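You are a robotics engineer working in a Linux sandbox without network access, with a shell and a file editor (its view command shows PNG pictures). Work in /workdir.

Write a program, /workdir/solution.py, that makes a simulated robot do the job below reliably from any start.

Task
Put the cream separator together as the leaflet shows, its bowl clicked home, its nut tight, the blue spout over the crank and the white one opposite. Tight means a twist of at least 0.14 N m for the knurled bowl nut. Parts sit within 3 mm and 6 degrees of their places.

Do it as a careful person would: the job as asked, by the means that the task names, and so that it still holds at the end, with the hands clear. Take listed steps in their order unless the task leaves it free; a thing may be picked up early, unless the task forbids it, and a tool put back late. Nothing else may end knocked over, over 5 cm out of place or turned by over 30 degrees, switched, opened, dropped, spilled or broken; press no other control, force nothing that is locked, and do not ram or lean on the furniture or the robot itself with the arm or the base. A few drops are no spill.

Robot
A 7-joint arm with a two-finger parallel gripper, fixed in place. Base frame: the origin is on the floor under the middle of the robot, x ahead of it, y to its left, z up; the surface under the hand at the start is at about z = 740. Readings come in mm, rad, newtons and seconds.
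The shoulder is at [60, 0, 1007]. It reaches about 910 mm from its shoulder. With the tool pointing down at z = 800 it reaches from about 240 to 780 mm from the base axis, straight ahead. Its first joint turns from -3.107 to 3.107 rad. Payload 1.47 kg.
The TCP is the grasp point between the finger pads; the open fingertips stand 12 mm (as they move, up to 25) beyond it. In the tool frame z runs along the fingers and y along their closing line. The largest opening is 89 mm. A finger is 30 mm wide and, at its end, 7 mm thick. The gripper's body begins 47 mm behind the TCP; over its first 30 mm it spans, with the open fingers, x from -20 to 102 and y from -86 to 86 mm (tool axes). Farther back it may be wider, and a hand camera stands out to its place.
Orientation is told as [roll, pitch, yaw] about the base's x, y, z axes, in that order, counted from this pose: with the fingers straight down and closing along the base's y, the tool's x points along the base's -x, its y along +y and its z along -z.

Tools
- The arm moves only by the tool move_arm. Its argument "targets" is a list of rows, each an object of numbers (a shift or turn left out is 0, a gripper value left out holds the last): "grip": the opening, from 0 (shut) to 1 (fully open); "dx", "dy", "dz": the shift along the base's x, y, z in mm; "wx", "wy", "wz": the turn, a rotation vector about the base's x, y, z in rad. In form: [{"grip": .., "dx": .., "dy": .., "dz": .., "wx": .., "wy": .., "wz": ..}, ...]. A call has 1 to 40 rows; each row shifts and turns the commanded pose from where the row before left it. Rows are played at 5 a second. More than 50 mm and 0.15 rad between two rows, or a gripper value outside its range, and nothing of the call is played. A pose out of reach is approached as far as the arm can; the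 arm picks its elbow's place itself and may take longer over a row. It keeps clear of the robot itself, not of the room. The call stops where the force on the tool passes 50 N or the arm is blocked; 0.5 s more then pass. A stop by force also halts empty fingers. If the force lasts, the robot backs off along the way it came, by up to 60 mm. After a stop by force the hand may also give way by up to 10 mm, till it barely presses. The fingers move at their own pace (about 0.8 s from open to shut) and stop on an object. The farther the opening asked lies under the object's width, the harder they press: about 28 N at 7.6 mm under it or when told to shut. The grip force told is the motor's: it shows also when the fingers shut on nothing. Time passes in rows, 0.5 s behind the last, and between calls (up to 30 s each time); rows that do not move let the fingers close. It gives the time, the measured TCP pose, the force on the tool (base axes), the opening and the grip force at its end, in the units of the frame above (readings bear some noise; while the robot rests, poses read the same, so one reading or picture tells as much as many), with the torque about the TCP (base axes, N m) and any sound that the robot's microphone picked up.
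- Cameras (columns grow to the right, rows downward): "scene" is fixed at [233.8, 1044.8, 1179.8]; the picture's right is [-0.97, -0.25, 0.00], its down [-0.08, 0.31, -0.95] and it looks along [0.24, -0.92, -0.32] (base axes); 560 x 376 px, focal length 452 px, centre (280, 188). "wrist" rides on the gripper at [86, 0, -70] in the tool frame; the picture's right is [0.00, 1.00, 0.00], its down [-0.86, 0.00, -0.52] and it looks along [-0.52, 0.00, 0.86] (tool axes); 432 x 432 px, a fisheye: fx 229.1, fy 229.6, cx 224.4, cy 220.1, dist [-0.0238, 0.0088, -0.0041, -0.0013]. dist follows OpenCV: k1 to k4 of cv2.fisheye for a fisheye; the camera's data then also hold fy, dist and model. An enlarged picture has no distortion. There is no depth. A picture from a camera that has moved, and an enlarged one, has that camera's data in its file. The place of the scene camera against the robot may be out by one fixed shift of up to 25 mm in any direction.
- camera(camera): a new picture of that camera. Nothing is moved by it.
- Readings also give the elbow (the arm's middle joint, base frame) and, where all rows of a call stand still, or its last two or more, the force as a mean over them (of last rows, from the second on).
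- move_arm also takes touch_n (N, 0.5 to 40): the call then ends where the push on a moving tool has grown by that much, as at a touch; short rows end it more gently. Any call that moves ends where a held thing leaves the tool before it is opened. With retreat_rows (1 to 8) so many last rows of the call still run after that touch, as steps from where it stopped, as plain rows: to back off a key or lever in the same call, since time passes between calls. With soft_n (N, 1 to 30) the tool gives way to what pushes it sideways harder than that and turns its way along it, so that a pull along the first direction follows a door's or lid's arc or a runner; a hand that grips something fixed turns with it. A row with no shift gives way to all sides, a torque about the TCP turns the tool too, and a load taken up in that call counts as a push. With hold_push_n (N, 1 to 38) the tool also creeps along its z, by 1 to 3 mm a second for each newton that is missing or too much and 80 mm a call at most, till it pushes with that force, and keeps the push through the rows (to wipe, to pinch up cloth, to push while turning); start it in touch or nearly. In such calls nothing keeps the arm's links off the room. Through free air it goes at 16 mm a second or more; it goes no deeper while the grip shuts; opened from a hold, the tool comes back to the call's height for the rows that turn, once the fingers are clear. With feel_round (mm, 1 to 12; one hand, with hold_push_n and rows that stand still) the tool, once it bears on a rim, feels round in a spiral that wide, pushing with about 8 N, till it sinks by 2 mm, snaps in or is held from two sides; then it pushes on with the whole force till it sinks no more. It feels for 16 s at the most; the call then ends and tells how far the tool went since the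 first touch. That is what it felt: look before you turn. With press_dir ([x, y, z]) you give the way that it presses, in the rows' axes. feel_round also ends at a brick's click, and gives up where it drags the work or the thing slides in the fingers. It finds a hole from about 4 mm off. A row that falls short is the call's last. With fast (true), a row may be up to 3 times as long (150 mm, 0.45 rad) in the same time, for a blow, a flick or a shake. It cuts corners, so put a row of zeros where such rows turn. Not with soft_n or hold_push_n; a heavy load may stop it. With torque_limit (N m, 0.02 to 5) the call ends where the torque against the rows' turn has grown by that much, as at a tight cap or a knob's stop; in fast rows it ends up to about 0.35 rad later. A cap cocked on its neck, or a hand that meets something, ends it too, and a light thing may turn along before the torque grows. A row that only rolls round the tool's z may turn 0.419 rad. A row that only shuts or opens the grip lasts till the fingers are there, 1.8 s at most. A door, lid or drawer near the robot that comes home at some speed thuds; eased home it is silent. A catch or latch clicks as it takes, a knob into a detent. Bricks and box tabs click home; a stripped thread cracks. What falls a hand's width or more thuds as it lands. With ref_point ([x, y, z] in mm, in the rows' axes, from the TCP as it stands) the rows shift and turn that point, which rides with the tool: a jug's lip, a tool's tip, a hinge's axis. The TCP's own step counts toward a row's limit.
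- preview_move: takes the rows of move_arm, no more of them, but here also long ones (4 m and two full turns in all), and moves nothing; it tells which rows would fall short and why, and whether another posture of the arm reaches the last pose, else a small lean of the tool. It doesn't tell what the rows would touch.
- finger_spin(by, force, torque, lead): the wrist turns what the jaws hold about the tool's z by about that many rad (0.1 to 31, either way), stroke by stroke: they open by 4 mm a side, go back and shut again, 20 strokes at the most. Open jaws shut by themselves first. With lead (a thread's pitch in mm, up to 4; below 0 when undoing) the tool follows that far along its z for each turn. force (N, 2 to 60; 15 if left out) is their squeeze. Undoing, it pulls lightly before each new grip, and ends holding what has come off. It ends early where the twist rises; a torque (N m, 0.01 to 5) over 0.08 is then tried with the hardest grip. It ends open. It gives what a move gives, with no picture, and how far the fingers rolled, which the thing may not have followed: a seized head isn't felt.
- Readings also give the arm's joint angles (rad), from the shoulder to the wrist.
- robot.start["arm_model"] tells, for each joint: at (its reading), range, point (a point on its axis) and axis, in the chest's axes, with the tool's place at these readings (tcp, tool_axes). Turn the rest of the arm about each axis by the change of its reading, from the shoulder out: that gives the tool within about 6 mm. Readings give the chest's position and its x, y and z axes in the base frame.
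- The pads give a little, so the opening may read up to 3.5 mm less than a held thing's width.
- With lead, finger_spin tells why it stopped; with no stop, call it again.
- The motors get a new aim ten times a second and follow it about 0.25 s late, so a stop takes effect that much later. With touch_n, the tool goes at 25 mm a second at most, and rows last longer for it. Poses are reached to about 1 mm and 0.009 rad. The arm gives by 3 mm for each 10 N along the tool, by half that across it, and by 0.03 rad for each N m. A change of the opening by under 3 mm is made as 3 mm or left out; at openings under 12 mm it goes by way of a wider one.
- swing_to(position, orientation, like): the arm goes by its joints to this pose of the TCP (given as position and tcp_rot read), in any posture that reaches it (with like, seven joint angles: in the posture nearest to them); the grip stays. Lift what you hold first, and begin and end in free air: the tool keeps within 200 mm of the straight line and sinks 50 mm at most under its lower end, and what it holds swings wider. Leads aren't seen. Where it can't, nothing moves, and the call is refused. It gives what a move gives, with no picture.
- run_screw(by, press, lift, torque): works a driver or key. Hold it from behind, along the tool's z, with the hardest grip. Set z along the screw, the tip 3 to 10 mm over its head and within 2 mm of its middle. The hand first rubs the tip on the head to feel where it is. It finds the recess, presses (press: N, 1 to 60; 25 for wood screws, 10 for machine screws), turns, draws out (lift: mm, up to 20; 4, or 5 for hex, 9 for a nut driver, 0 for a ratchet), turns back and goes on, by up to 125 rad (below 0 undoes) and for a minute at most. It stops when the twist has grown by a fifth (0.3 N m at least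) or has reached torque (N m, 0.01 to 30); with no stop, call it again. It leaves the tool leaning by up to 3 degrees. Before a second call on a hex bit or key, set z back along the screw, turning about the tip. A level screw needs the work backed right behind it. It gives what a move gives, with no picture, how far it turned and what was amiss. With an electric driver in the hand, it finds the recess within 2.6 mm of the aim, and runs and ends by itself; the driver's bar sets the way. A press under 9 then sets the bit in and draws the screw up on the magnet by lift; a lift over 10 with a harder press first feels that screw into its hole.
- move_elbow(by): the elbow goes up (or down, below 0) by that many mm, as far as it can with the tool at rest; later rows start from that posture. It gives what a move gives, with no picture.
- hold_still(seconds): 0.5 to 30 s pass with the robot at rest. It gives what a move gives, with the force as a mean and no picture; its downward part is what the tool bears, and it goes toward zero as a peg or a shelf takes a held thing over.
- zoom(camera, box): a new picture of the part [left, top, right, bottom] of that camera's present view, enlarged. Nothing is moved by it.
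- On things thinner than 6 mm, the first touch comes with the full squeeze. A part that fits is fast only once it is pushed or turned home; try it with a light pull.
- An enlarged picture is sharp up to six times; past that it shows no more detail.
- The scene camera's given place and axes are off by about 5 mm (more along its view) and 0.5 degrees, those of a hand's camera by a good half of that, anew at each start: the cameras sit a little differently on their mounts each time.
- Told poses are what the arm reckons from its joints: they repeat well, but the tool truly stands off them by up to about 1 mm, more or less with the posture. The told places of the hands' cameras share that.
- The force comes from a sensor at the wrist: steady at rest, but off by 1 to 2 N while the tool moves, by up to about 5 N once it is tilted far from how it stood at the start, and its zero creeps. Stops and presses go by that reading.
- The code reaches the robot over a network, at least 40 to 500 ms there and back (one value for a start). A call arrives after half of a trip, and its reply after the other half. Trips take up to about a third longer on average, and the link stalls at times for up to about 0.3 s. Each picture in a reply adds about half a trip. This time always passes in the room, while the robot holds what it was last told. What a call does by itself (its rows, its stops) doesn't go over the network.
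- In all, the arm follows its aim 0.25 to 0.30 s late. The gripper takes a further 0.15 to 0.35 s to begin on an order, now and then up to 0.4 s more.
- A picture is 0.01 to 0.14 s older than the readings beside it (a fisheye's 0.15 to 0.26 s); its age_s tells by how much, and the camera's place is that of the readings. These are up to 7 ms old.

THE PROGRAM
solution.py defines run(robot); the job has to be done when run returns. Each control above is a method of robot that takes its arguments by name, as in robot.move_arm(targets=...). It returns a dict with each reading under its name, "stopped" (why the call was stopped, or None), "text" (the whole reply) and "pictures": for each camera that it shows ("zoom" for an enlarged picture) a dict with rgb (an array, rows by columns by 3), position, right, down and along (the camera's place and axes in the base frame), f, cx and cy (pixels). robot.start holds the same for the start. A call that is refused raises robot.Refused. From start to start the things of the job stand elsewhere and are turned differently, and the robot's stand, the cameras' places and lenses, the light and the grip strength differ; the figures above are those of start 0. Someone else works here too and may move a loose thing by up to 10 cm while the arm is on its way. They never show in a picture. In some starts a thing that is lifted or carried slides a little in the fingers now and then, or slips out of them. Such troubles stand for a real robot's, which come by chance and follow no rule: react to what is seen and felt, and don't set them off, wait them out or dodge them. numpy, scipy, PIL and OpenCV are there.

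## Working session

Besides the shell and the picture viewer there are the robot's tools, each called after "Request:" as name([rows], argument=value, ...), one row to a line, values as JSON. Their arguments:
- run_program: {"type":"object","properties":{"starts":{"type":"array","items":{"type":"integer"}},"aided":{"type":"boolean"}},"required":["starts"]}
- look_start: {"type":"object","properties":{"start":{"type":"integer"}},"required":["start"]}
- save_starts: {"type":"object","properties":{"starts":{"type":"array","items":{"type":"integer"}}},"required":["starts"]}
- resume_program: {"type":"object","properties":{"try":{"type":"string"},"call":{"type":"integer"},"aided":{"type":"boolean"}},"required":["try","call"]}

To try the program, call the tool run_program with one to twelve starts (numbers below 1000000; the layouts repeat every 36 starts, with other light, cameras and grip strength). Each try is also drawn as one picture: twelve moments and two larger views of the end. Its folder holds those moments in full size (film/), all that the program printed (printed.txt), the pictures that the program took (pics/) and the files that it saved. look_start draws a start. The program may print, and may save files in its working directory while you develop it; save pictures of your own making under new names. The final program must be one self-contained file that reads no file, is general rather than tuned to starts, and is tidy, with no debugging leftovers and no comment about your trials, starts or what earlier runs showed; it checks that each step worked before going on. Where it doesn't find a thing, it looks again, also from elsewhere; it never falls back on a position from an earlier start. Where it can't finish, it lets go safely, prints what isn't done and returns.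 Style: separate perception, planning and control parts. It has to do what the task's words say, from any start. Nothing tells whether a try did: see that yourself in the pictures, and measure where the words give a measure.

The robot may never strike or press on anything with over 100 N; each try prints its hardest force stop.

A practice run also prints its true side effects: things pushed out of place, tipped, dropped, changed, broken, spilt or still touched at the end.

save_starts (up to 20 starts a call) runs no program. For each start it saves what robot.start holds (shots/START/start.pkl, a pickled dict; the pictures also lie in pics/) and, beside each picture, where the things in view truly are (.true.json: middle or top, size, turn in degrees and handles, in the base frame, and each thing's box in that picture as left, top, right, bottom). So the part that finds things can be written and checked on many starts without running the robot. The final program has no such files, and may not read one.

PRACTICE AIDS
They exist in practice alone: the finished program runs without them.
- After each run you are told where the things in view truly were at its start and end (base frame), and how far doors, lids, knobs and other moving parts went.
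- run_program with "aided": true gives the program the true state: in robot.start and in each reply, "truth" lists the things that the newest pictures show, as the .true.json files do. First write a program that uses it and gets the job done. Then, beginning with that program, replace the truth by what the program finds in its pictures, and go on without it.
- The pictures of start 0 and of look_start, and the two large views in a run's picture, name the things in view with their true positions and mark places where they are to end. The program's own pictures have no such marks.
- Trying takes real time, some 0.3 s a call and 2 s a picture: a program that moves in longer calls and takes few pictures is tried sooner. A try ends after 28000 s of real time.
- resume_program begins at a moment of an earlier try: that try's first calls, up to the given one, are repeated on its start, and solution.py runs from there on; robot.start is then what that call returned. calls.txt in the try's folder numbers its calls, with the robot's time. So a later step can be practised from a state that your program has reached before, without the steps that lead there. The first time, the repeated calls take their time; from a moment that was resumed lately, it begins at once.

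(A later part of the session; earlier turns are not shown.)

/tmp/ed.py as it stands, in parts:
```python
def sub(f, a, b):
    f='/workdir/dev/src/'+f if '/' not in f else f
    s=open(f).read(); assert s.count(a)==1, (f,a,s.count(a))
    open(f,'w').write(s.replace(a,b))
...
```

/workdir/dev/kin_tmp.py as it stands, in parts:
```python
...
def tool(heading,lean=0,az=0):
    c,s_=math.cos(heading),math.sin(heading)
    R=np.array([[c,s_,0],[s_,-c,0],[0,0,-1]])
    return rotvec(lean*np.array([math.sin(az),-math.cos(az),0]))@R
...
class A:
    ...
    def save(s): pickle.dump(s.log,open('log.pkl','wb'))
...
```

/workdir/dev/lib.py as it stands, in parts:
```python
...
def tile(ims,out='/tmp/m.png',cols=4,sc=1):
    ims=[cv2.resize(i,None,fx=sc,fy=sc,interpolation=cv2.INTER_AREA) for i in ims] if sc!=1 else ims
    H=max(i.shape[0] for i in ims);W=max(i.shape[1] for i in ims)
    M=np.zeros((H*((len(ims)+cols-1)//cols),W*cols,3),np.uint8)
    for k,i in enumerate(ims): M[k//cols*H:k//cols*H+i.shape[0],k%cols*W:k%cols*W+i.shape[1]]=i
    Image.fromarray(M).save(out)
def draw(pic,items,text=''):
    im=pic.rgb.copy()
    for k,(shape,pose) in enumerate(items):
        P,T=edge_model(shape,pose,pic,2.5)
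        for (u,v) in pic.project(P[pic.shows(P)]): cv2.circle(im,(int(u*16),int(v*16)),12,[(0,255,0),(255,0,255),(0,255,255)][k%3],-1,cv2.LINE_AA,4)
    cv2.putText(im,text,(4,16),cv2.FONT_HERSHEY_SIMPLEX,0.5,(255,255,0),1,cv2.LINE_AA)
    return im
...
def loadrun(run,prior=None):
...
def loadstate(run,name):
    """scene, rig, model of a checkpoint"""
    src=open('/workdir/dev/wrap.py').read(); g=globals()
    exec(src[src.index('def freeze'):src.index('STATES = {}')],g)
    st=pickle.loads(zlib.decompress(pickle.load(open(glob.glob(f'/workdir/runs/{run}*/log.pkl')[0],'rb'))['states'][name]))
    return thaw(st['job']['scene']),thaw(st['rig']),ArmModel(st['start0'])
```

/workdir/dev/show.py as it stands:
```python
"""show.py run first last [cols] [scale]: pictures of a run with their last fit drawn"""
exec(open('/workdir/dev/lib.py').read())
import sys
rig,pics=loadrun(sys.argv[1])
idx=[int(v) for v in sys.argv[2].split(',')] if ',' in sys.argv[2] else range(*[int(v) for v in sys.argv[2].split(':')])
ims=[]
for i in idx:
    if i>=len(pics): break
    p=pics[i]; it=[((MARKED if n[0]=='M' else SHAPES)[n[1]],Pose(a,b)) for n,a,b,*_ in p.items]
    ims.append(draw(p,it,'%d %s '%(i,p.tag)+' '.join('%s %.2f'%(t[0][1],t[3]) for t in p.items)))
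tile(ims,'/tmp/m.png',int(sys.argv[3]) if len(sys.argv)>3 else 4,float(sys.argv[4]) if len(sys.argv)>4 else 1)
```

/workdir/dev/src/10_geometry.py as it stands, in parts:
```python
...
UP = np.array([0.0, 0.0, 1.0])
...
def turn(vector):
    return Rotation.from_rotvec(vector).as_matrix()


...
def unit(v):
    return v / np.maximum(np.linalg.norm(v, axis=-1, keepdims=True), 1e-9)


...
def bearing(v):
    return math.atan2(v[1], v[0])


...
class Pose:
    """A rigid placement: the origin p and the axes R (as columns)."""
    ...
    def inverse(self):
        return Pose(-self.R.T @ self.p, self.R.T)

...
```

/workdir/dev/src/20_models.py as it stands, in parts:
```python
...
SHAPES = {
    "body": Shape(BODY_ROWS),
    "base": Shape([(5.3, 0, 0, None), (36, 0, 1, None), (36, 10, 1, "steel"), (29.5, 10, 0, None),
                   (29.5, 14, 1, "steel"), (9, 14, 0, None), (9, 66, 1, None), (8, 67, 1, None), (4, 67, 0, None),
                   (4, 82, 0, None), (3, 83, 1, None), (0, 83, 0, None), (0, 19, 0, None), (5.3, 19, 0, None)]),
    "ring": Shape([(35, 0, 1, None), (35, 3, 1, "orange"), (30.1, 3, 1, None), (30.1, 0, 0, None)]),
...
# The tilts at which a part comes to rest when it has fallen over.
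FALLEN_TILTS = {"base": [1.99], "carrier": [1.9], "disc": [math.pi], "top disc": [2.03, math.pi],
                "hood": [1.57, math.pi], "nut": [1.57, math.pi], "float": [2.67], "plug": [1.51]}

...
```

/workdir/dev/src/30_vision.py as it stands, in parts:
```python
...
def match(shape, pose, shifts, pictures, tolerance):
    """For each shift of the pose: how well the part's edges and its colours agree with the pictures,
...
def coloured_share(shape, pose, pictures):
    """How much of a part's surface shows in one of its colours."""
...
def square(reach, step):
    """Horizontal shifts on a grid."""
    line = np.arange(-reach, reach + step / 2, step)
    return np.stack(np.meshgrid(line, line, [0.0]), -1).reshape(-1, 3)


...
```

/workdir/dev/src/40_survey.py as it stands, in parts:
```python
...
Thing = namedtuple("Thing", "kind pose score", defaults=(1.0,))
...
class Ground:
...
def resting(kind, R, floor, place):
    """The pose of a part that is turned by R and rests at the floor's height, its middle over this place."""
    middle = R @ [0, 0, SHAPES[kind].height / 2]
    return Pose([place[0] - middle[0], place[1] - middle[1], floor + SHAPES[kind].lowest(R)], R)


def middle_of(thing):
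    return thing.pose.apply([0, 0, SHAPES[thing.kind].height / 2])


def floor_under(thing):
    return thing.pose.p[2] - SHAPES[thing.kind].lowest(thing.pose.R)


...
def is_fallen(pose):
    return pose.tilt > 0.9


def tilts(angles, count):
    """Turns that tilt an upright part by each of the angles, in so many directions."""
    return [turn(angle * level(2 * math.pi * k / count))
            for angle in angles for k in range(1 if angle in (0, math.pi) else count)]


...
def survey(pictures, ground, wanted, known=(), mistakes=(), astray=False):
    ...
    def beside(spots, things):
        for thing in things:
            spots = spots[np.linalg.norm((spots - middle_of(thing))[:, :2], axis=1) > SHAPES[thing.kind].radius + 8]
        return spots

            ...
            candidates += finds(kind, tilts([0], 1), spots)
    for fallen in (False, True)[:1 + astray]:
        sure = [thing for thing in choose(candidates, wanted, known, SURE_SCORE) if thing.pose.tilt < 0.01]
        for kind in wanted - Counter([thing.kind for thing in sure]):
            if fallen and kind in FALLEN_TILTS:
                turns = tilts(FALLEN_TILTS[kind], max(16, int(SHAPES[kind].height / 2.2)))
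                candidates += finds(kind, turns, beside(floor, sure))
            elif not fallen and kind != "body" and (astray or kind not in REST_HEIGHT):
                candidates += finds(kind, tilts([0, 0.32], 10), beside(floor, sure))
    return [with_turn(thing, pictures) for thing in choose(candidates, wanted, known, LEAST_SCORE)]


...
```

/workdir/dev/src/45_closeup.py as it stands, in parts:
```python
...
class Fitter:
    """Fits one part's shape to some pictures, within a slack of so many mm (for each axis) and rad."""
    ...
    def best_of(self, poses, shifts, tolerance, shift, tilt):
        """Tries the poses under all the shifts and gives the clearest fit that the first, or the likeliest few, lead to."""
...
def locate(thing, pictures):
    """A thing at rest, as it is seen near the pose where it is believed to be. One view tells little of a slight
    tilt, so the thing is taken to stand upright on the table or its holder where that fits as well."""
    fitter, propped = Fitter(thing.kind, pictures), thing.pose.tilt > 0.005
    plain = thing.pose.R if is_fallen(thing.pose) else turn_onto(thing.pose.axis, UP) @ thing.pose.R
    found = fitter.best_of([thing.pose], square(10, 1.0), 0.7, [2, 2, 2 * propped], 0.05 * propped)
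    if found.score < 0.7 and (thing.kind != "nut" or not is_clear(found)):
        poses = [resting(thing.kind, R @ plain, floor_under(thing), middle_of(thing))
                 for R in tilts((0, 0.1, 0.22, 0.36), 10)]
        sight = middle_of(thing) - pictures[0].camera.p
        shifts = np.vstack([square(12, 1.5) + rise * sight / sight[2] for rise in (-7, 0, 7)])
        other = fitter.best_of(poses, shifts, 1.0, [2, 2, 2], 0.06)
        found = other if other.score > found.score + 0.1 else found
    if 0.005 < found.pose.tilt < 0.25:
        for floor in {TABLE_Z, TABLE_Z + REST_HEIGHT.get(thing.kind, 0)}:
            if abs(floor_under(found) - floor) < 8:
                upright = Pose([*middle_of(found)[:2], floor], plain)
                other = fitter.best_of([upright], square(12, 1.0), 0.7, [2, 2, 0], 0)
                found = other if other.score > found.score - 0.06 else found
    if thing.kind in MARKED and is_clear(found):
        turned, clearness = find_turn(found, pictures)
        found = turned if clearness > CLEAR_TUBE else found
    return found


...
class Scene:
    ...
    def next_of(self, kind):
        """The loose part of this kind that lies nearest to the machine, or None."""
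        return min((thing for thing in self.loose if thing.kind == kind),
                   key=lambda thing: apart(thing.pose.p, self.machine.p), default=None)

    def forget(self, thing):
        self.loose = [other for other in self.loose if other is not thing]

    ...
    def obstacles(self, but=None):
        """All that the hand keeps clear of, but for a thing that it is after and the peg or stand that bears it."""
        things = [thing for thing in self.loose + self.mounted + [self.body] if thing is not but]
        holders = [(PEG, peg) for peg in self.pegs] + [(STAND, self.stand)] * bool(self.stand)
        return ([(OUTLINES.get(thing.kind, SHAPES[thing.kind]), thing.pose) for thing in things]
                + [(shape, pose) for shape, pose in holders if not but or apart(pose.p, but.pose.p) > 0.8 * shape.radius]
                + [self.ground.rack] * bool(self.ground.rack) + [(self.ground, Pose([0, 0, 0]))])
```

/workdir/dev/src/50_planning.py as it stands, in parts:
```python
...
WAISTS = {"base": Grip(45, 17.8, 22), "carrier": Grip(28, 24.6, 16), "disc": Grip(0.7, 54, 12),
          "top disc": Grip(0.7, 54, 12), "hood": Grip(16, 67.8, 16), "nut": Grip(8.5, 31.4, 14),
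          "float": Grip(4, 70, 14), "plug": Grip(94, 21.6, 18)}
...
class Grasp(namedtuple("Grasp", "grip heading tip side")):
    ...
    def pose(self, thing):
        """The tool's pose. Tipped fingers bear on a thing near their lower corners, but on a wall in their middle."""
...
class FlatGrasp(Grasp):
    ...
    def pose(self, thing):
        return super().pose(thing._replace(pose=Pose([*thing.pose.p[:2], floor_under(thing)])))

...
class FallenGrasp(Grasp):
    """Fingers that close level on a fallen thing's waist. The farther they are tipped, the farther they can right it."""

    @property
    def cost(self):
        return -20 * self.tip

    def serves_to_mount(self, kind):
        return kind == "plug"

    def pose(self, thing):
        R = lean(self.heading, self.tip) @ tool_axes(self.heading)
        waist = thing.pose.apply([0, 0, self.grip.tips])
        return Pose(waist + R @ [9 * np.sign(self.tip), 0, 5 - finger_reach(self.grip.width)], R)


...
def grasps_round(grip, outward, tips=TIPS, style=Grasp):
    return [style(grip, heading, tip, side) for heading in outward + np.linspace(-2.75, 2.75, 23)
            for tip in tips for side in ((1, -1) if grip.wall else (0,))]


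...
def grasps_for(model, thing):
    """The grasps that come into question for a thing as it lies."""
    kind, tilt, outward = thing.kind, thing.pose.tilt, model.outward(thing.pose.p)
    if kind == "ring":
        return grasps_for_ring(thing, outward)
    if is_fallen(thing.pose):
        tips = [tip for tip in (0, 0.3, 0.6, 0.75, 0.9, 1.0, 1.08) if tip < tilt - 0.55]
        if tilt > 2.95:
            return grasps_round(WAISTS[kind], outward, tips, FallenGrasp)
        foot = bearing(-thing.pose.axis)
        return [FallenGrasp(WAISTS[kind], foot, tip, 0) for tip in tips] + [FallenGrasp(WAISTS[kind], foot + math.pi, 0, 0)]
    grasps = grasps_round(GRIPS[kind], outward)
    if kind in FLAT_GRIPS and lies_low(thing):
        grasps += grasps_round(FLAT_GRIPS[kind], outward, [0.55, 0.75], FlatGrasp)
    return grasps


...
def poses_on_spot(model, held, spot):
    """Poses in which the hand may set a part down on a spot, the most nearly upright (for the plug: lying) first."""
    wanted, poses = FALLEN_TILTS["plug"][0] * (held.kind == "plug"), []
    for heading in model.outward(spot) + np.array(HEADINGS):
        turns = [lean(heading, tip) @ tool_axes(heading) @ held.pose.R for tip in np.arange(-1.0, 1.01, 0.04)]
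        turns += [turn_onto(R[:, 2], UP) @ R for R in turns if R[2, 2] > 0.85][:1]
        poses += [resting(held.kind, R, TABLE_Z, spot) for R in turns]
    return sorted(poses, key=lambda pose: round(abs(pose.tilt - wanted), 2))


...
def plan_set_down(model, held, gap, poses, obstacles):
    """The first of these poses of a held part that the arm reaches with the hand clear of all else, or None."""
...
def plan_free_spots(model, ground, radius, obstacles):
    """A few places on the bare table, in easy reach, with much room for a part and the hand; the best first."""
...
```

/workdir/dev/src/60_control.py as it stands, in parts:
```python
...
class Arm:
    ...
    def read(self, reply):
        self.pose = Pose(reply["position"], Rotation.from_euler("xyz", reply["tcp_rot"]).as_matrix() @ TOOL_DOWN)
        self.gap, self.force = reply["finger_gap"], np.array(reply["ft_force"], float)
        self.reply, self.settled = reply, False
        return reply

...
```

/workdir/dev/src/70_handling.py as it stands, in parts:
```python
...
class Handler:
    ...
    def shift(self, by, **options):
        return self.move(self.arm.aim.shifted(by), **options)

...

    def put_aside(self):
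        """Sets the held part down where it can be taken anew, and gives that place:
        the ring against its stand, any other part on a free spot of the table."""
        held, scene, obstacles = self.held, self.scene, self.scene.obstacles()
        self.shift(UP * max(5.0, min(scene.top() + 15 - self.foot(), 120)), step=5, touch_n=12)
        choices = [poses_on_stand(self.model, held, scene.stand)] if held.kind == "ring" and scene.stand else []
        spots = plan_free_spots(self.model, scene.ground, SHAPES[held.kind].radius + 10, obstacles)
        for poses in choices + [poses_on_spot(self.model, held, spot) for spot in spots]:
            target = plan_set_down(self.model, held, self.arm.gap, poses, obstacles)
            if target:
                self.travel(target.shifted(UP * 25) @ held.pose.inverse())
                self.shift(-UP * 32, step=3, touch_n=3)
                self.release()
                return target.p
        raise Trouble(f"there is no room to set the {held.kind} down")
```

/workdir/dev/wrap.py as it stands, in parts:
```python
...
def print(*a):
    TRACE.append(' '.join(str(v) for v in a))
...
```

```bash
cd /workdir; awk '/===== 18/,0' runs/062_start48/trace.txt | cut -c1-230 | sed -n 14,45p;  awk '/===== 18/,0' runs/062_start49/trace.txt | grep -v "move_\|swing" | cut -c1-200 | awk '!/picture/ || prev!~/picture/ {print} {prev=$0}' | head -60
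```

```text
 #697 move_ {'touch_n': 15, 'd': [0.0, 0.0, 25.0]} t1190 [630.3, 120.4, 889.1] F [0.0, 0.2, -0.3] T [0.0, -0.01, 0.0] gap 21.6 28.0 
 #698 move_ {'d': [0.0, 0.0, 35.0]} t1190 [630.0, 120.7, 922.3] F [-0.1, -0.1, -1.0] T [0.04, 0.0, 0.0] gap 21.6 28.7 
 #699 picture 184
HELD plug d [-0.79 -0.3  -0.51] w [-0.12 -0.38  0.02] share 0.93 world [631.55 120.98 812.4 ] tilt 0.4 yaw 0.1
 #700 move_ {'d': [0.0, 0.0, 141.0]} t1193 [629.4, 120.2, 1064.2] F [0.0, 0.0, -0.4] T [0.02, -0.01, 0.0] gap 21.6 28.4 
 #701 move_ {'d': [-120.1, -25.4, 141.0]} t1195 [510.0, 95.2, 1205.0] F [0.3, 0.0, -0.6] T [0.01, 0.03, -0.01] gap 21.6 28.5 
! INJECTED plug [513.2, 25.7, 1206.1]
 #703 swing {'d': [3.8, -69.9, -0.0], 'g': 30.6} t1197 [513.2, 25.7, 1206.1] F [0.0, -0.1, 0.6] T [0.02, -0.02, -0.01] gap 0.0 22.9 mean force: [-0.07, -0.08, 0.58] | heard: thud, thud, thud, thud
! LOST plug [ 513.2   25.7 1206.1] ['set_on', 'lower_onto', 'bring_over', 'travel', 'check_hold'] call 703
 #704 move_ {'d': [0.0, 0.0, 50.0]} t1198 [513.7, 25.6, 1249.2] F [0.2, 0.0, 0.6] T [0.02, 0.02, 0.0] gap 0.0 23.0 out of reach, approached as far as the arm can: row 2 (row 2: the arm is stretched; short by 6.0 mm and 0.0 rad)
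 #705 picture 185
! OFF plug [-5.76  0.41  3.48] tilt 5.6 yaw 0.0 share 0.39
 #706 move_ {'d': [-53.9, -3.1, 0.0]} t1201 [459.5, 22.1, 1249.4] F [0.0, -0.1, 0.7] T [0.04, -0.02, -0.01] gap 0.0 22.3 
 #707 swing {} t1203 [458.3, -38.2, 1163.2] F [0.2, 0.2, 0.6] T [-0.01, 0.01, 0.01] gap 0.0 22.5 
 #708 move_ {'d': [0.0, 0.0, 0.0], 'g': 88.8} t1205 [458.4, -38.3, 1163.2] F [0.1, 0.2, 0.8] T [-0.01, 0.01, 0.01] gap 88.8 0.0 mean force: [0.09, 0.14, 0.72]
 #709 move_ {'d': [121.6, -11.7, 0.0]} t1207 [579.6, -50.0, 1162.5] F [0.2, 0.2, 0.2] T [-0.02, 0.03, 0.01] gap 88.8 0.0 
 #710 picture 186
 #711 swing {} t1210 [579.6, -50.3, 1162.7] F [0.0, 0.1, 0.7] T [0.0, -0.01, 0.01] gap 88.8 0.0 
 #712 picture 187
! OFF plug [0.06 0.64 0.71] tilt 0.5 yaw -0.0 share 0.00
 #713 swing {} t1213 [469.5, -17.6, 1133.9] F [0.2, 0.4, 0.7] T [-0.05, 0.05, 0.0] gap 88.8 0.0 
 #714 picture 188
 #715 swing {} t1214 [465.0, 64.4, 1134.3] F [0.3, 0.3, 0.6] T [-0.03, 0.06, 0.0] gap 88.8 0.0 
 #716 picture 189
SURVEY {'plug': 1} -> 
 #717 swing {} t1223 [386.0, 454.4, 1133.7] F [0.0, 0.1, 0.7] T [-0.05, 0.04, 0.02] gap 88.8 0.0 
 #718 picture 190
 #719 swing {} t1226 [487.2, 362.3, 1133.6] F [0.4, 0.5, 0.7] T [-0.09, 0.09, 0.01] gap 88.8 0.1 
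 #720 picture 191
 #721 swing {} t1227 [579.2, 208.2, 1133.4] F [0.4, 0.4, 0.8] T [-0.08, 0.11, 0.01] gap 88.8 0.0 
 #722 picture 192
 #723 swing {} t1230 [619.4, 29.1, 1134.0] F [0.3, 0.7, 0.9] T [-0.1, 0.11, -0.02] gap 88.8 0.1 
===== 18 plug
GRASP plug Grasp heading 0.23 (out 0.23) tip -0.15 side 0
 #665 picture 178
SEE plug [577.68 123.23 752.  ] tilt 0.0 yaw 0.0 moved [0.68 0.23 0.  ] share 0.93
 #668 picture 179
SEE plug [577.48 123.03 752.  ] tilt 0.0 yaw 0.0 moved [-0.2 -0.2  0. ] share 0.95
 #672 picture 180
HELD plug d [-0.76 -0.01 -0.41] w [-0.16 -0.24  0.02] share 0.94 world [577.19 122.76 812.46] tilt 0.3 yaw -0.0
! INJECTED plug [494.7, 38.0, 1205.1]
! LOST plug [ 494.7   38.  1205.1] ['set_on', 'lower_onto', 'bring_over', 'travel', 'check_hold'] call 676
 #678 picture 181
! OFF plug [-9.38  7.01  5.16] tilt 12.0 yaw 0.6 share 0.34
 #681 picture 182
! OFF plug [ 0.98  0.11 -0.71] tilt 0.8 yaw -0.0 share 0.24
 #685 picture 184
SURVEY {'plug': 1} -> plug [498  42   1] t83 0.37
GRASP plug None
! LOST plug [497.96  41.83 740.91] ['set_on', 'pick_up', 'hover_over', 'go_over'] call 687
 #689 picture 186
! OFF plug [-6.2   1.69  7.05] tilt 15.0 yaw 0.8 share 0.36
 #691 picture 187
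! OFF plug [-0.51  0.14 -0.24] tilt 0.5 yaw 0.0 share 0.00
 #695 picture 189
SURVEY {'plug': 1} -> plug [497  43   0] t82 0.27
GRASP plug None
! LOST plug [497.18  42.84 740.42] ['set_on', 'pick_up', 'hover_over', 'go_over'] call 697
 #699 picture 191
! OFF plug [-3.66 -3.27 -2.07] tilt 12.6 yaw -0.2 share 0.35
 #701 picture 192
! OFF plug [-3.19  3.2  12.78] tilt 13.3 yaw 0.9 share 0.24
 #705 picture 194
SURVEY {'plug': 1} -> plug [685 591   5] t86 0.17
 #729 picture 206
SURVEY {'plug': 1} -> plug [583  16   7] t91 0.14
GRASP plug None
! LOST plug [582.84  15.57 746.98] ['set_on', 'pick_up', 'hover_over', 'go_over'] call 758
 #760 picture 217
! OFF plug [ 0.1  -0.34 -0.49] tilt 1.0 yaw 0.0 share 0.00
 #763 picture 218
! OFF plug [-7.82  7.25 -0.74] tilt 12.3 yaw 0.6 share 0.23
 #767 picture 220
SURVEY {'plug': 1} -> 
 #791 picture 232
SURVEY {'plug': 1} -> plug [596   1   1] t83 0.14
GRASP plug None
! LOST plug [595.82   1.17 741.22] ['set_on', 'pick_up', 'hover_over', 'go_over'] call 820
 #822 picture 243
! OFF plug [ 0.16  0.05 -0.74] tilt 0.5 yaw -0.0 share 0.00
 #825 picture 244
! OFF plug [-0.05 -0.14 -0.19] tilt 0.4 yaw 0.0 share 0.00
 #829 picture 246
SURVEY {'plug': 1} -> plug [348 708   7] t88 0.15
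 #853 picture 258
SURVEY {'plug': 1} -> 
Traceback (most recent call last):
  File "solution.py", line 1876, in mount
    self.set_on(thing, rest)
    ~~~~~~~~~~~^^^^^^^^^^^^^
  File "solution.py", line 1912, in set_on
    hand.pick_up(thing)
```

```bash
cd /workdir; python3 dev/show.py 062_start45 106,108,109,134 4 1; cp /tmp/m.png /tmp/m1.png;  python3 dev/show.py 062_start48 185,186,187,188 4 1; cp /tmp/m.png /tmp/m2.png; python3 dev/show.py 062_start49 184,185,189,194 4 1; python3 - <<'EOF'
from PIL import Image
ims=[Image.open(f) for f in ('/tmp/m1.png','/tmp/m2.png','/tmp/m.png')]
W=max(i.width for i in ims); M=Image.new('RGB',(W,sum(i.height for i in ims))); y=0
for i in ims: M.paste(i,(0,y)); y+=i.height
M.save('/tmp/m.png')
EOF
```

```text
(no output)
```

View /tmp/m.png

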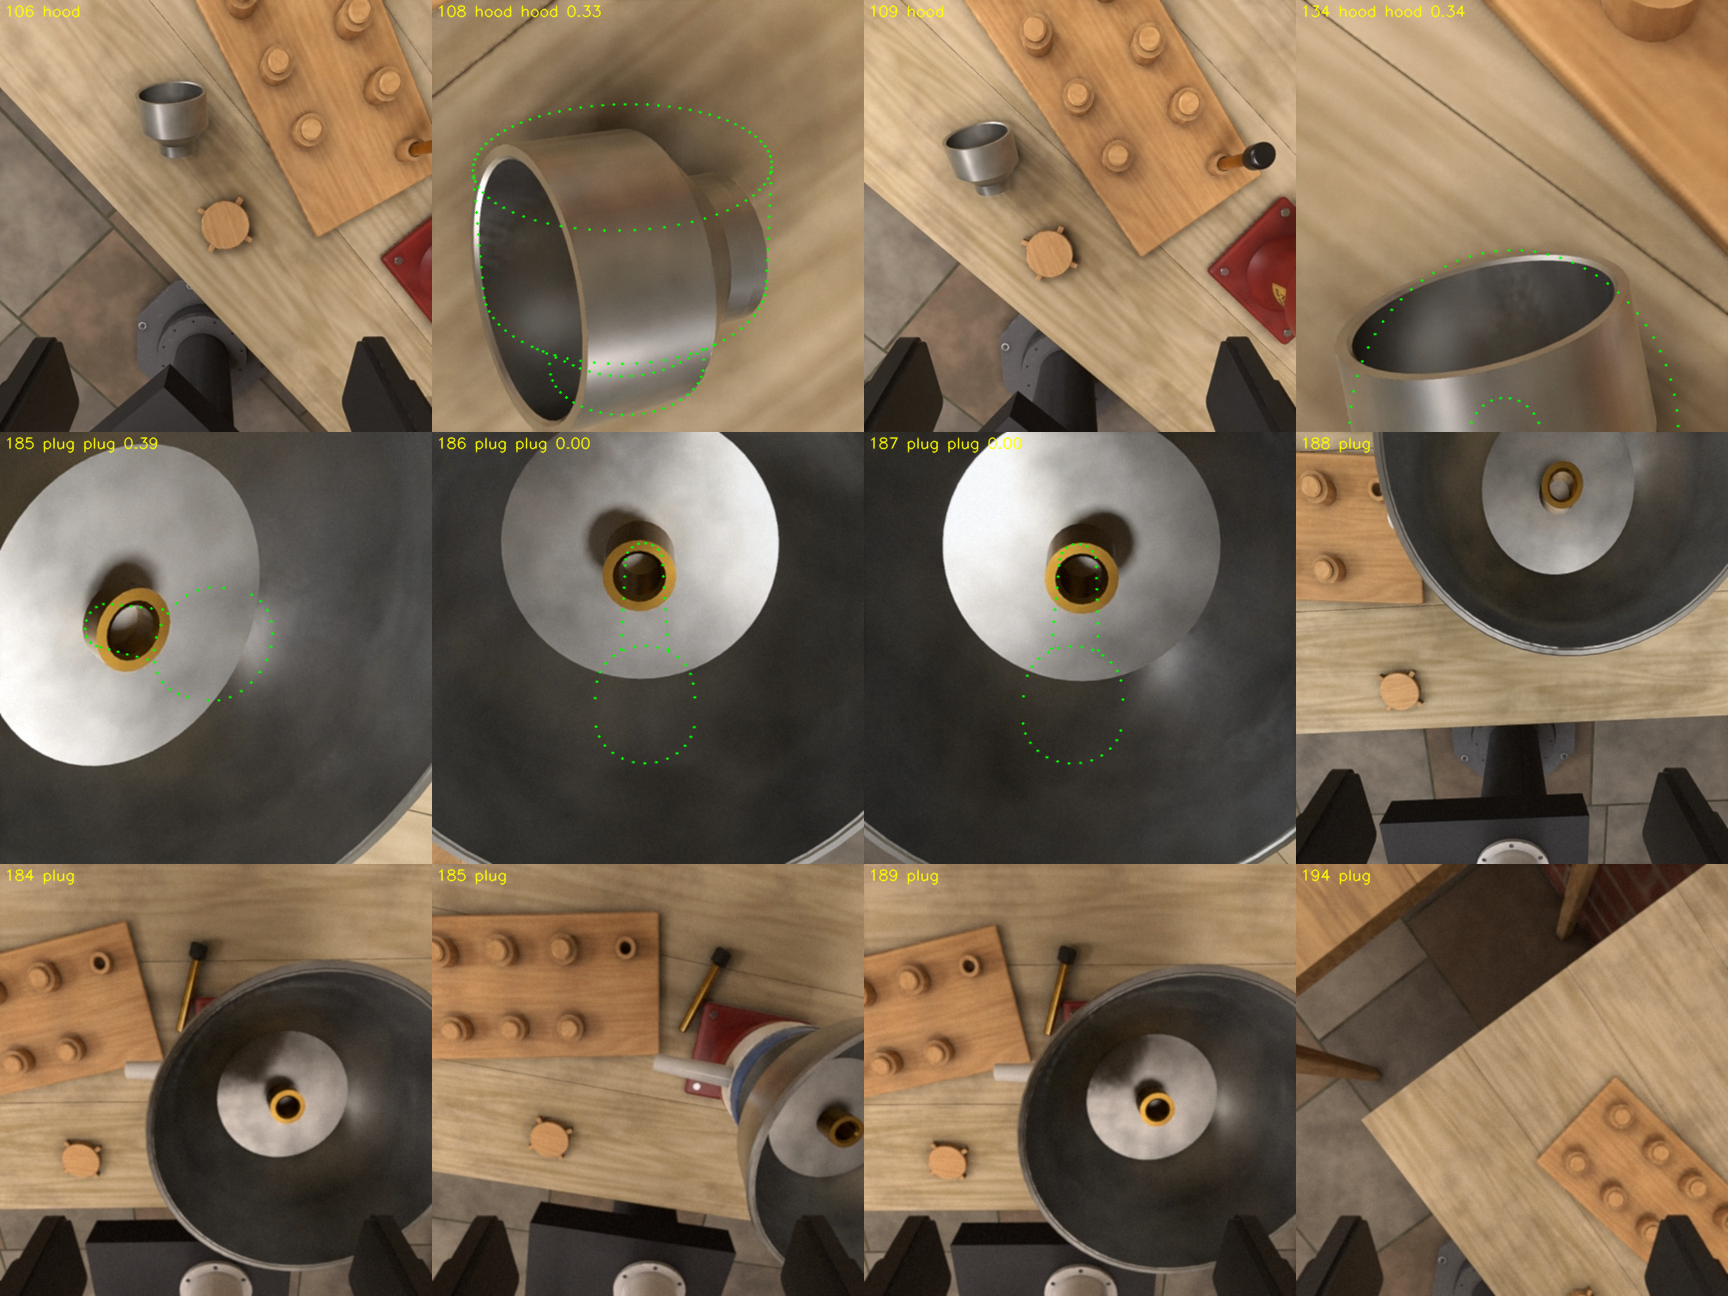

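```bash
cd /workdir; awk '/===== 3/,0' runs/062_start46/trace.txt | cut -c1-210 | awk '!/picture/ || prev!~/picture/ {print} {prev=$0}' | sed -n 16,95p | grep -v swing
```

```text
 #170 picture 49
HELD disc d [-0.18 -0.26 -0.38] w [0.63 0.15 0.  ] share 0.92 world [607.37 217.85 825.32] tilt 0.7 yaw 0.1
! INJECTED disc [607.7, 217.7, 939.1]
 #172 move_ {'d': [0.0, 0.0, 96.3]} t296 [607.7, 217.7, 939.1] F [0.3, -0.2, -0.1] T [0.03, 0.05, -0.01] gap 0.0 20.8 mean force: [0.17, -0.32, -0.04]
! LOST disc [607.7 217.7 939.1] ['set_on', 'lower_onto', 'bring_over', 'travel', 'check_hold'] call 172
 #173 move_ {'d': [0.0, 0.0, 54.6]} t297 [607.6, 217.6, 992.8] F [0.2, -0.2, -0.2] T [0.04, 0.04, -0.01] gap 0.0 20.8 
 #175 move_ {'d': [0.0, 0.0, 0.0], 'g': 88.8} t301 [530.1, 133.7, 1060.2] F [0.4, 0.5, -0.8] T [-0.04, 0.02, -0.02] gap 88.4 0.1 mean force: [0.32, 0.55, -0.8]
 #176 picture 50
 #178 picture 51
SURVEY {'disc': 1} -> disc [529 215   0] t0 0.45
GRASP disc FlatGrasp heading 0.18 (out 0.43) tip 0.75 side 0
 #180 move_ {'d': [0.0, 0.0, 0.0], 'g': 60.0} t310 [523.9, 213.4, 1000.5] F [0.6, 1.1, -1.1] T [-0.06, -0.06, -0.1] gap 60.3 0.0 mean force: [0.71, 1.05, -1.13]
 #181 move_ {'d': [0.0, 0.0, -167.4]} t312 [523.8, 213.7, 833.8] F [0.8, 1.1, -1.4] T [-0.06, -0.06, -0.08] gap 60.3 0.0 
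 #182 picture 52
SEE disc [529.22 215.87 751.43] tilt 8.0 yaw -0.2 moved [ 0.22  0.87 11.43] share 0.61
GRASP disc Grasp heading 0.18 (out 0.43) tip 0.00 side 0
 #183 move_ {'d': [0.0, 0.0, 172.6]} t318 [523.7, 214.2, 1005.7] F [0.7, 1.1, -1.3] T [-0.05, -0.07, -0.09] gap 60.3 0.0 
 #185 move_ {'d': [0.0, 0.0, 0.0], 'g': 66.0} t322 [535.2, 226.8, 1006.3] F [0.0, -0.3, 0.3] T [0.06, 0.02, -0.03] gap 66.3 0.0 mean force: [0.03, -0.29, 0.32]
 #186 move_ {'d': [0.0, 0.0, -166.9]} t323 [535.8, 227.0, 839.7] F [0.0, -0.3, 0.6] T [0.05, 0.0, -0.01] gap 66.3 0.0 
 #187 picture 53
SEE disc [529.6  215.87 750.91] tilt 1.8 yaw -0.1 moved [ 0.37 -0.   -0.53] share 0.50
! LOST disc [529.22 215.87 751.43] ['set_on', 'pick_up', 'hover_over', 'see'] call 187
 #188 move_ {'d': [0.0, 0.0, 160.8]} t326 [535.2, 227.4, 1000.1] F [-0.3, 0.1, 0.0] T [-0.03, -0.01, -0.02] gap 66.3 0.0 
 #190 move_ {'d': [0.0, 0.0, 0.0], 'g': 88.8} t330 [454.3, 136.0, 1060.0] F [0.4, 0.4, -0.6] T [-0.03, 0.05, -0.01] gap 88.9 0.0 mean force: [0.34, 0.34, -0.58]
 #191 picture 54
 #193 picture 55
SURVEY {'disc': 1} -> disc [529 215  13] t178 0.45
GRASP disc FallenGrasp heading 0.18 (out 0.43) tip 1.08 side 0
 #195 move_ {'d': [0.0, 0.0, 0.0], 'g': 66.0} t342 [519.0, 212.7, 1000.2] F [1.2, 1.1, -1.2] T [0.02, -0.1, -0.1] gap 66.0 0.1 mean force: [1.25, 1.1, -1.37]
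 #196 move_ {'d': [0.0, 0.0, -140.2]} t343 [517.9, 213.4, 860.3] F [1.0, 1.0, -1.6] T [0.04, -0.15, -0.09] gap 66.0 0.1 
 #197 picture 56
SEE disc [529.26 215.64 752.62] tilt 177.2 yaw -0.0 moved [ 0.42  0.23 -0.37] share 0.95
 #198 move_ {'d': [0.4, 0.2, -43.4]} t345 [518.9, 212.9, 816.6] F [1.1, 1.0, -1.8] T [0.03, -0.15, -0.1] gap 66.0 0.0 
 #199 move_ {'touch_n': 4, 'd': [0.0, 0.0, -49.0]} t348 [519.4, 213.7, 768.4] F [1.1, 1.1, -1.3] T [0.02, -0.12, -0.1] gap 66.0 0.1 
 #200 picture 57
SEE disc [528.98 215.7  752.64] tilt 179.2 yaw 0.0 moved [-0.28  0.07  0.02] share 0.86
 #201 move_ {'d': [0.0, 0.0, 0.0], 'g': 0.0} t350 [519.2, 213.4, 768.2] F [1.1, 1.0, -1.3] T [0.03, -0.13, -0.09] gap 54.1 27.8 mean force: [1.15, 1.12, -1.32]
 #202 move_ {'touch_n': 15, 'd': [0.0, 0.0, 25.0]} t352 [519.0, 213.5, 793.3] F [1.2, 1.2, -1.6] T [0.02, -0.14, -0.11] gap 54.1 28.1 
 #203 move_ {'d': [0.0, 0.0, 35.0]} t354 [519.2, 214.4, 827.6] F [1.2, 1.1, -1.6] T [0.03, -0.14, -0.1] gap 54.1 27.3 
 #204 picture 58
HELD disc d [-0.12  0.31  0.11] w [ 0.05 -0.46  0.1 ] share 0.92 world [529.19 216.44 812.37] tilt 179.0 yaw 0.1
 #205 move_ {'touch_n': 12, 'd': [0.0, 0.0, 120.0]} t360 [518.8, 213.4, 947.3] F [1.1, 1.1, -1.7] T [0.03, -0.17, -0.11] gap 54.1 28.1 
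 #206 move_ {'d': [0.0, 0.0, 61.6]} t362 [518.7, 214.0, 1009.8] F [1.1, 1.4, -1.7] T [0.0, -0.16, -0.14] gap 54.1 27.5 
 #208 hold_ {'seconds': 0.5} t364 [518.9, 214.1, 1009.8] F [1.0, 1.2, -1.7] T [0.02, -0.16, -0.13] gap 54.1 27.7 mean force: [1.1, 1.23, -1.74]
 #209 move_ {'d': [-45.3, -226.7, 3.7]} t367 [473.7, -13.3, 1012.6] F [0.0, -0.9, 1.4] T [0.22, -0.11, -0.11] gap 54.1 27.7 
 #210 move_ {'d': [0.0, 0.0, -216.0]} t369 [473.9, -13.7, 796.6] F [0.0, -1.2, 1.5] T [0.26, -0.12, -0.12] gap 54.1 27.3 
 #211 move_ {'touch_n': 3, 'd': [0.0, 0.0, -32.0]} t372 [473.7, -13.9, 772.4] F [-0.1, -0.9, 1.5] T [0.24, -0.13, -0.11] gap 54.1 27.0 stopped in row 10: TOUCH
 #212 move_ {'d': [0.0, 0.0, 1.2]} t373 [474.5, -13.7, 773.8] F [-0.1, -1.0, 1.5] T [0.24, -0.12, -0.12] gap 54.1 27.3 
 #213 move_ {'d': [0.0, 0.0, 0.0], 'g': 62.4} t374 [474.5, -13.7, 773.8] F [-0.1, -1.0, 1.6] T [0.24, -0.12, -0.11] gap 62.9 0.0 mean force: [-0.14, -1.06, 1.52]
 #214 move_ {'d': [0.1, -0.1, 61.3]} t375 [474.2, -13.1, 835.9] F [0.2, -1.0, 1.8] T [0.26, -0.11, -0.14] gap 62.9 0.0 
! LOST disc [460.34 -24.13 766.17] ['set_on', 'lower_onto', 'target_on'] call 214
 #215 move_ {'d': [0.0, 0.0, 171.1]} t377 [473.6, -13.3, 1006.6] F [-0.2, -0.9, 1.3] T [0.22, -0.11, -0.11] gap 62.9 0.1 
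 #217 move_ {'d': [0.0, 0.0, 0.0], 'g': 88.8} t381 [465.0, -65.5, 1060.3] F [0.0, 0.0, -0.3] T [0.02, 0.01, -0.02] gap 88.9 0.0 mean force: [-0.02, 0.04, -0.29]
 #218 picture 59
 #220 picture 60
SURVEY {'disc': 1} -> disc [424 -63   0] t0 0.41
GRASP disc FlatGrasp heading -0.17 (out -0.17) tip 0.55 side 0
 #222 move_ {'d': [0.0, 0.0, 0.0], 'g': 60.0} t390 [423.9, -62.5, 999.2] F [0.1, 1.0, -0.5] T [-0.11, -0.03, -0.09] gap 60.1 0.1 mean force: [-0.04, 1.2, -0.59]
 #223 move_ {'d': [0.0, 0.0, -166.0]} t392 [424.2, -62.8, 833.8] F [0.2, 1.2, -0.2] T [-0.12, -0.02, -0.1] gap 60.1 0.0 
 #224 picture 61
SEE disc [422.13 -64.75 732.49] tilt 2.8 yaw 0.1 moved [-1.87 -1.75 -7.51] share 0.62
GRASP disc None
! LOST disc [422.13 -64.75 732.49] ['set_on', 'pick_up', 'hover_over', 'go_over'] call 224
 #225 move_ {'d': [0.0, 0.0, 166.0]} t396 [423.3, -62.5, 1000.0] F [0.1, 1.1, -0.5] T [-0.1, -0.04, -0.1] gap 60.1 0.0 
 #227 move_ {'d': [0.0, 0.0, 0.0], 'g': 88.8} t400 [386.0, 455.8, 1040.1] F [0.7, -0.4, -1.3] T [0.14, 0.05, 0.06] gap 88.9 0.0 mean force: [0.62, -0.44, -1.14]
 #228 picture 62
 #230 picture 63
```

```bash
cd /workdir; cat > /tmp/t.py <<'EOF'
exec(open('/workdir/dev/lib.py').read())
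scene,rig,model=loadstate('062_start46','2')
d=scene.next_of('disc'); scene.forget(d)
thing=Thing('disc',Pose([529,215.7,752.6],turn([math.pi,0,0])))
g=FallenGrasp(WAISTS['disc'],0.18,1.08,0); tool=g.pose(thing); held=Thing('disc',tool.inverse()@thing.pose)
obs=scene.obstacles()
spots=plan_free_spots(model,scene.ground,37,obs); print(spots)
for spot in spots:
    t=plan_set_down(model,held,54,poses_on_spot(model,held,spot),obs)
    if t: tl=t@held.pose.inverse(); print(t.p,t.tilt*57.3,'tool',tl.p,tl.R[:,2],tl.R[:,0])
print(held.pose.p,held.pose.R)
EOF
python3 /tmp/t.py
```

```text
[array([456., -28., 740.]), array([ 456., -352.,  740.]), array([ 456., -208.,  740.]), array([ 528., -184.,  740.]), array([456., 320., 740.]), array([ 456., -280.,  740.])]
[460.36 -24.1  766.29] 76.87325905069515 tool [473.23 -12.59 773.28] [-0.49 -0.44 -0.75] [ 0.56  0.5  -0.66]
[ 451.99 -356.25  766.29] 76.87325905069515 tool [ 440.14 -368.82  773.28] [ 0.45  0.48 -0.75] [-0.52 -0.55 -0.66]
[ 457.66 -213.6   766.29] 76.87325905069517 tool [ 462.55 -230.17  773.28] [-0.19  0.63 -0.75] [ 0.21 -0.72 -0.66]
[ 525.7  -189.37  766.29] 76.87325905069515 tool [ 518.92 -205.26  773.28] [ 0.26  0.61 -0.75] [-0.3  -0.69 -0.66]
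[450.17 320.36 766.29] 76.87325905069515 tool [432.93 321.42 773.28] [ 0.66 -0.04 -0.75] [-0.75  0.05 -0.66]
[ 456.9  -285.77  766.29] 76.87325905069515 tool [ 459.58 -302.84  773.28] [-0.1   0.65 -0.75] [ 0.12 -0.74 -0.66]
[-8.38  0.   16.64] [[ 0.46 -0.08 -0.88]
 [ 0.18  0.98 -0.  ]
 [ 0.87 -0.16  0.47]]
```

```bash
cd /workdir; cat > /tmp/e.py <<'EOF'
exec(open('/workdir/dev/ed.py').read())
sub('20_models.py','''FALLEN_TILTS = {"base": [1.99], "carrier": [1.9], "disc": [math.pi], "top disc": [2.03, math.pi],
                "hood": [1.57, math.pi], "nut": [1.57, math.pi], "float": [2.67], "plug": [1.51]}''',
'''FALLEN_TILTS = {"base": [1.99], "carrier": [1.9], "disc": [2.8, math.pi], "top disc": [2.03, math.pi],
                "hood": [1.57, 2.09, math.pi], "nut": [1.57, math.pi], "float": [2.67], "plug": [1.51]}''')
sub('40_survey.py','''tilts([0, 0.32], 10), beside(floor, sure))''','''tilts([0, 0.32] + [0.65] * astray, 10), beside(floor, sure))''')
sub('45_closeup.py','''    if 0.005 < found.pose.tilt < 0.25:
''','''    if found.score < 0.7 and math.pi in FALLEN_TILTS.get(thing.kind, []) and math.sin(thing.pose.tilt) < 0.4:
        poses = [resting(thing.kind, R @ turn([math.pi, 0, 0]) @ plain, floor_under(thing), middle_of(thing))
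                 for R in tilts((0, 0.15, 0.3), 8)]
        other = fitter.best_of(poses, square(12, 1.5), 1.0, [2, 2, 2], 0.06)
        found = other if other.score > found.score + 0.1 else found
    if 0.005 < found.pose.tilt < 0.25:
''')
sub('50_planning.py','''    """Fingers that close level on a fallen thing's waist. The farther they are tipped, the farther they can right it."""

    @property
    def cost(self):
        return -20 * self.tip
''','''    """Fingers that close level on a fallen thing's waist, with its foot toward the camera (side 1) or away from it.
    The farther they are tipped toward that foot, the farther they can right it."""

    @property
    def cost(self):
        return -20 * self.tip * self.side
''')
sub('50_planning.py','''        tips = [tip for tip in (0, 0.3, 0.6, 0.75, 0.9, 1.0, 1.08) if tip < tilt - 0.55]
        if tilt > 2.95:
            return grasps_round(WAISTS[kind], outward, tips, FallenGrasp)
        foot = bearing(-thing.pose.axis)
        return [FallenGrasp(WAISTS[kind], foot, tip, 0) for tip in tips] + [FallenGrasp(WAISTS[kind], foot + math.pi, 0, 0)]
''','''        feet = [bearing(-thing.pose.axis)] if tilt < 3.03 else np.arange(24) * math.pi / 12
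        return [FallenGrasp(WAISTS[kind], foot + math.pi * (side < 0), side * tip, side) for foot in feet
                for side in (1, -1) for tip in (-0.6, -0.3, 0, 0.3, 0.45, 0.6, 0.7, 0.8, 0.9, 1.0, 1.08) if tip < tilt - 0.55]
''')
sub('50_planning.py','np.arange(-1.0, 1.01, 0.04)','np.arange(-1.0, 1.21, 0.04)')
sub('70_handling.py','''                self.shift(-UP * 32, step=3, touch_n=3)
''','''                self.shift(-UP * 32, step=3, touch_n=3)
                if held.kind == "disc" and is_fallen(target):
                    self.roll_over(target)
''')
sub('70_handling.py','''    def put_aside(self):''','''    def roll_over(self, disc):
        """Presses a disc that stands on its rim down and forward, so that it swivels well past its balance."""
        self.shift(-UP * 4, step=2)
        self.shift(-UP * 4 - 11 * unit(disc.axis * [1, 1, 0]), step=2)

    def put_aside(self):''')
EOF
python3 /tmp/e.py; python3 dev/t_astray2.py 062_start45 062_start46 062_start49 2>&1 | cut -c1-200; grep -n "checkpoint" runs/062_start46/trace.txt runs/062_start45/trace.txt runs/062_start49/trace.txt | awk -F: '{print $1,$3}' | awk '{print $1,$4,$6}' | tr '\n' ';' | sed 's/runs\///g; s/\/trace.txt//g'
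```

```text
062_start45 2 pics 1s WAS base [383 133   0] t0 0.46 NOW [383 133   0] t0 0.46; [486 191   0] t0 0.04; [457 262  12] t0 0.04
062_start45 2 pics 1s WAS disc [489 338  25] t0 0.44 NOW [489 338  25] t0 0.44; [376 313  25] t0 0.05; [522 193   0] t0 0.05
062_start45 2 pics 8s WAS hood [425 406  39] t96 0.25 NOW [398 393  42] t118 0.19; [352 466  31] t85 0.17; [482 338   0] t0 0.05
062_start45 2 pics 9s WAS hood [342 472  35] t92 0.17 NOW [400 416  46] t121 0.24; [360 485  35] t91 0.15; [427 412  23] t34 0.09
062_start45 14 pics 61s WAS hood [404 442  57] t177 0.17 NOW [400 416  47] t118 0.20; [ 830 -287   36] t94 0.19; [ 793 -170    0] t0 0.11
062_start45 25 pics 115s WAS hood [404 442  58] t178 0.16 NOW [400 416  46] t120 0.19; [842 542  22] t44 0.18; [426 403  45] t119 0.12
062_start46 2 pics 1s WAS base [ 471 -119    0] t0 0.43 NOW [ 471 -119    0] t0 0.43; [349  96   0] t0 0.04; [349 -64   0] t0 0.04
062_start46 2 pics 0s WAS disc [529 215   0] t0 0.45 NOW [529 215   0] t0 0.45; [611 221  12] t0 0.07; [466 204   0] t0 0.05
062_start46 2 pics 0s WAS disc [529 215  13] t178 0.45 NOW [529 216   0] t0 0.43; [611 221  12] t0 0.06; [469 204   0] t0 0.05
062_start46 2 pics 0s WAS disc [424 -63   0] t0 0.41 NOW [424 -63   0] t0 0.41; [467 210   0] t0 0.07; [582 118  12] t0 0.05
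062_start46 12 pics 24s WAS disc [421 -64  13] t180 0.36 NOW [421 -64  12] t180 0.52; [579 683  18] t154 0.16; [877  37  25] t0 0.12
062_start49 2 pics 0s WAS base [319   6   0] t0 0.42; carrier [ 559 -12 NOW [319   6   0] t0 0.42; [485  95  12] t0 0.04; [614  57   0] t0 0.03
062_start49 2 pics 0s WAS disc [479 175  25] t0 0.43 NOW [479 175  25] t0 0.43; [ 313 -217    0] t0 0.11; [ 339 -192    0] t0 0.09
062_start49 2 pics 0s WAS hood [315 342   0] t0 0.39 NOW [315 342   0] t0 0.39; [540 265  12] t0 0.06; [435 381   0] t0 0.06
062_start49 2 pics 2s WAS white spout [ 432 -251    0] t0 0.58 NOW [ 432 -251    0] t0 0.58; [ 430 -279    0] t0 0.07; [ 365 -167    0] t0 0.06
062_start49 2 pics 2s WAS white spout [ 458 -271    0] t0 0.64 NOW [ 458 -271    0] t0 0.64; [ 484 -274    0] t0 0.09; [ 385 -198    0] t0 0.06
062_start49 2 pics 1s WAS tank [ 614 -535    0] t0 0.47 NOW [ 614 -535    0] t0 0.46; [ 627 -557    0] t0 0.08; [ 756 -324    0] t0 0.05
062_start49 2 pics 9s WAS plug [498  42   1] t83 0.37 NOW [494  31   2] t84 0.33; [538 322  13] t19 0.25; [581   7   0] t0 0.14
062_start49 2 pics 9s WAS plug [497  43   0] t82 0.27 NOW [496  41   2] t84 0.36; [537 322  13] t18 0.18; [464 310  14] t21 0.15
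062_start49 12 pics 52s WAS plug [685 591   5] t86 0.17 NOW [496  39   1] t84 0.26; [696 608   3] t39 0.18; [691 595  12] t0 0.12
062_start49 23 pics 108s WAS plug [583  16   7] t91 0.14 NOW [497  40   0] t83 0.27; [663 716   2] t37 0.11; [565 781   4] t39 0.10
062_start46 ready 36;062_start46 0 91;062_start46 1 134;062_start46 2 158;062_start46 kind; k,;062_start45 ready 36;062_start45 0 87;062_start45 1 128;062_start45 2 155;062_start45 3 200;062_start45 4 226;062_start45 5 250;062_start45 6 280;062_start45 7 311;062_start45 8 336;062_start45 9 361;062_start45 10 387;062_start45 kind; k,;062_start49 ready 36;062_start49 0 92;062_start49 1 135;062_start49 2 160;062_start49 3 205;062_start49 4 231;062_start49 5 257;062_start49 6 286;062_start49 7 314;062_start49 8 342;062_start49 9 370;062_start49 10 394;062_start49 11 439;062_start49 12 477;062_start49 13 536;062_start49 14 564;062_start49 15 588;062_start49 16 614;062_start49 17 661;062_start49 kind; k,;
```

```bash
cd /workdir; cat > /tmp/t.py <<'EOF'
exec(open('/workdir/dev/lib.py').read())
rig,pics=loadrun('062_start45')
P=[pics[108],pics[134],pics[106],pics[109]]
best=None
f=Fitter('hood',P)
poses=[resting('hood',R,740,[394,433]) for R in tilts([2.09],36)]
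t=f.best_of(poses,square(20,2),1.5,[2,2,2],0.06); print(t.pose.p,t.pose.axis,t.pose.tilt,t.score,floor_under(t),middle_of(t))
tile([draw(p,[(SHAPES['hood'],t.pose)]) for p in P],'/tmp/m.png',4)
for p in P: print(match(SHAPES['hood'],t.pose,np.zeros((1,3)),[p],1.0), coloured_share(SHAPES['hood'],t.pose,[p]))
EOF
python3 /tmp/t.py
```

```text
[404.63 413.8  775.1 ] [-0.16  0.85 -0.5 ] 2.089892066036136 0.38763468733726486 729.9027205711087 [400.04 438.16 760.94]
(array([0.5]), array([0.5]), array([1.])) 0.5562030792236328
(array([0.36]), array([1.]), array([0.65])) 0.7314608078594356
(array([0.18]), array([1.]), array([1.])) 0.6574531555175781
(array([0.22]), array([0.5]), array([1.])) 0.6251892852783203
```

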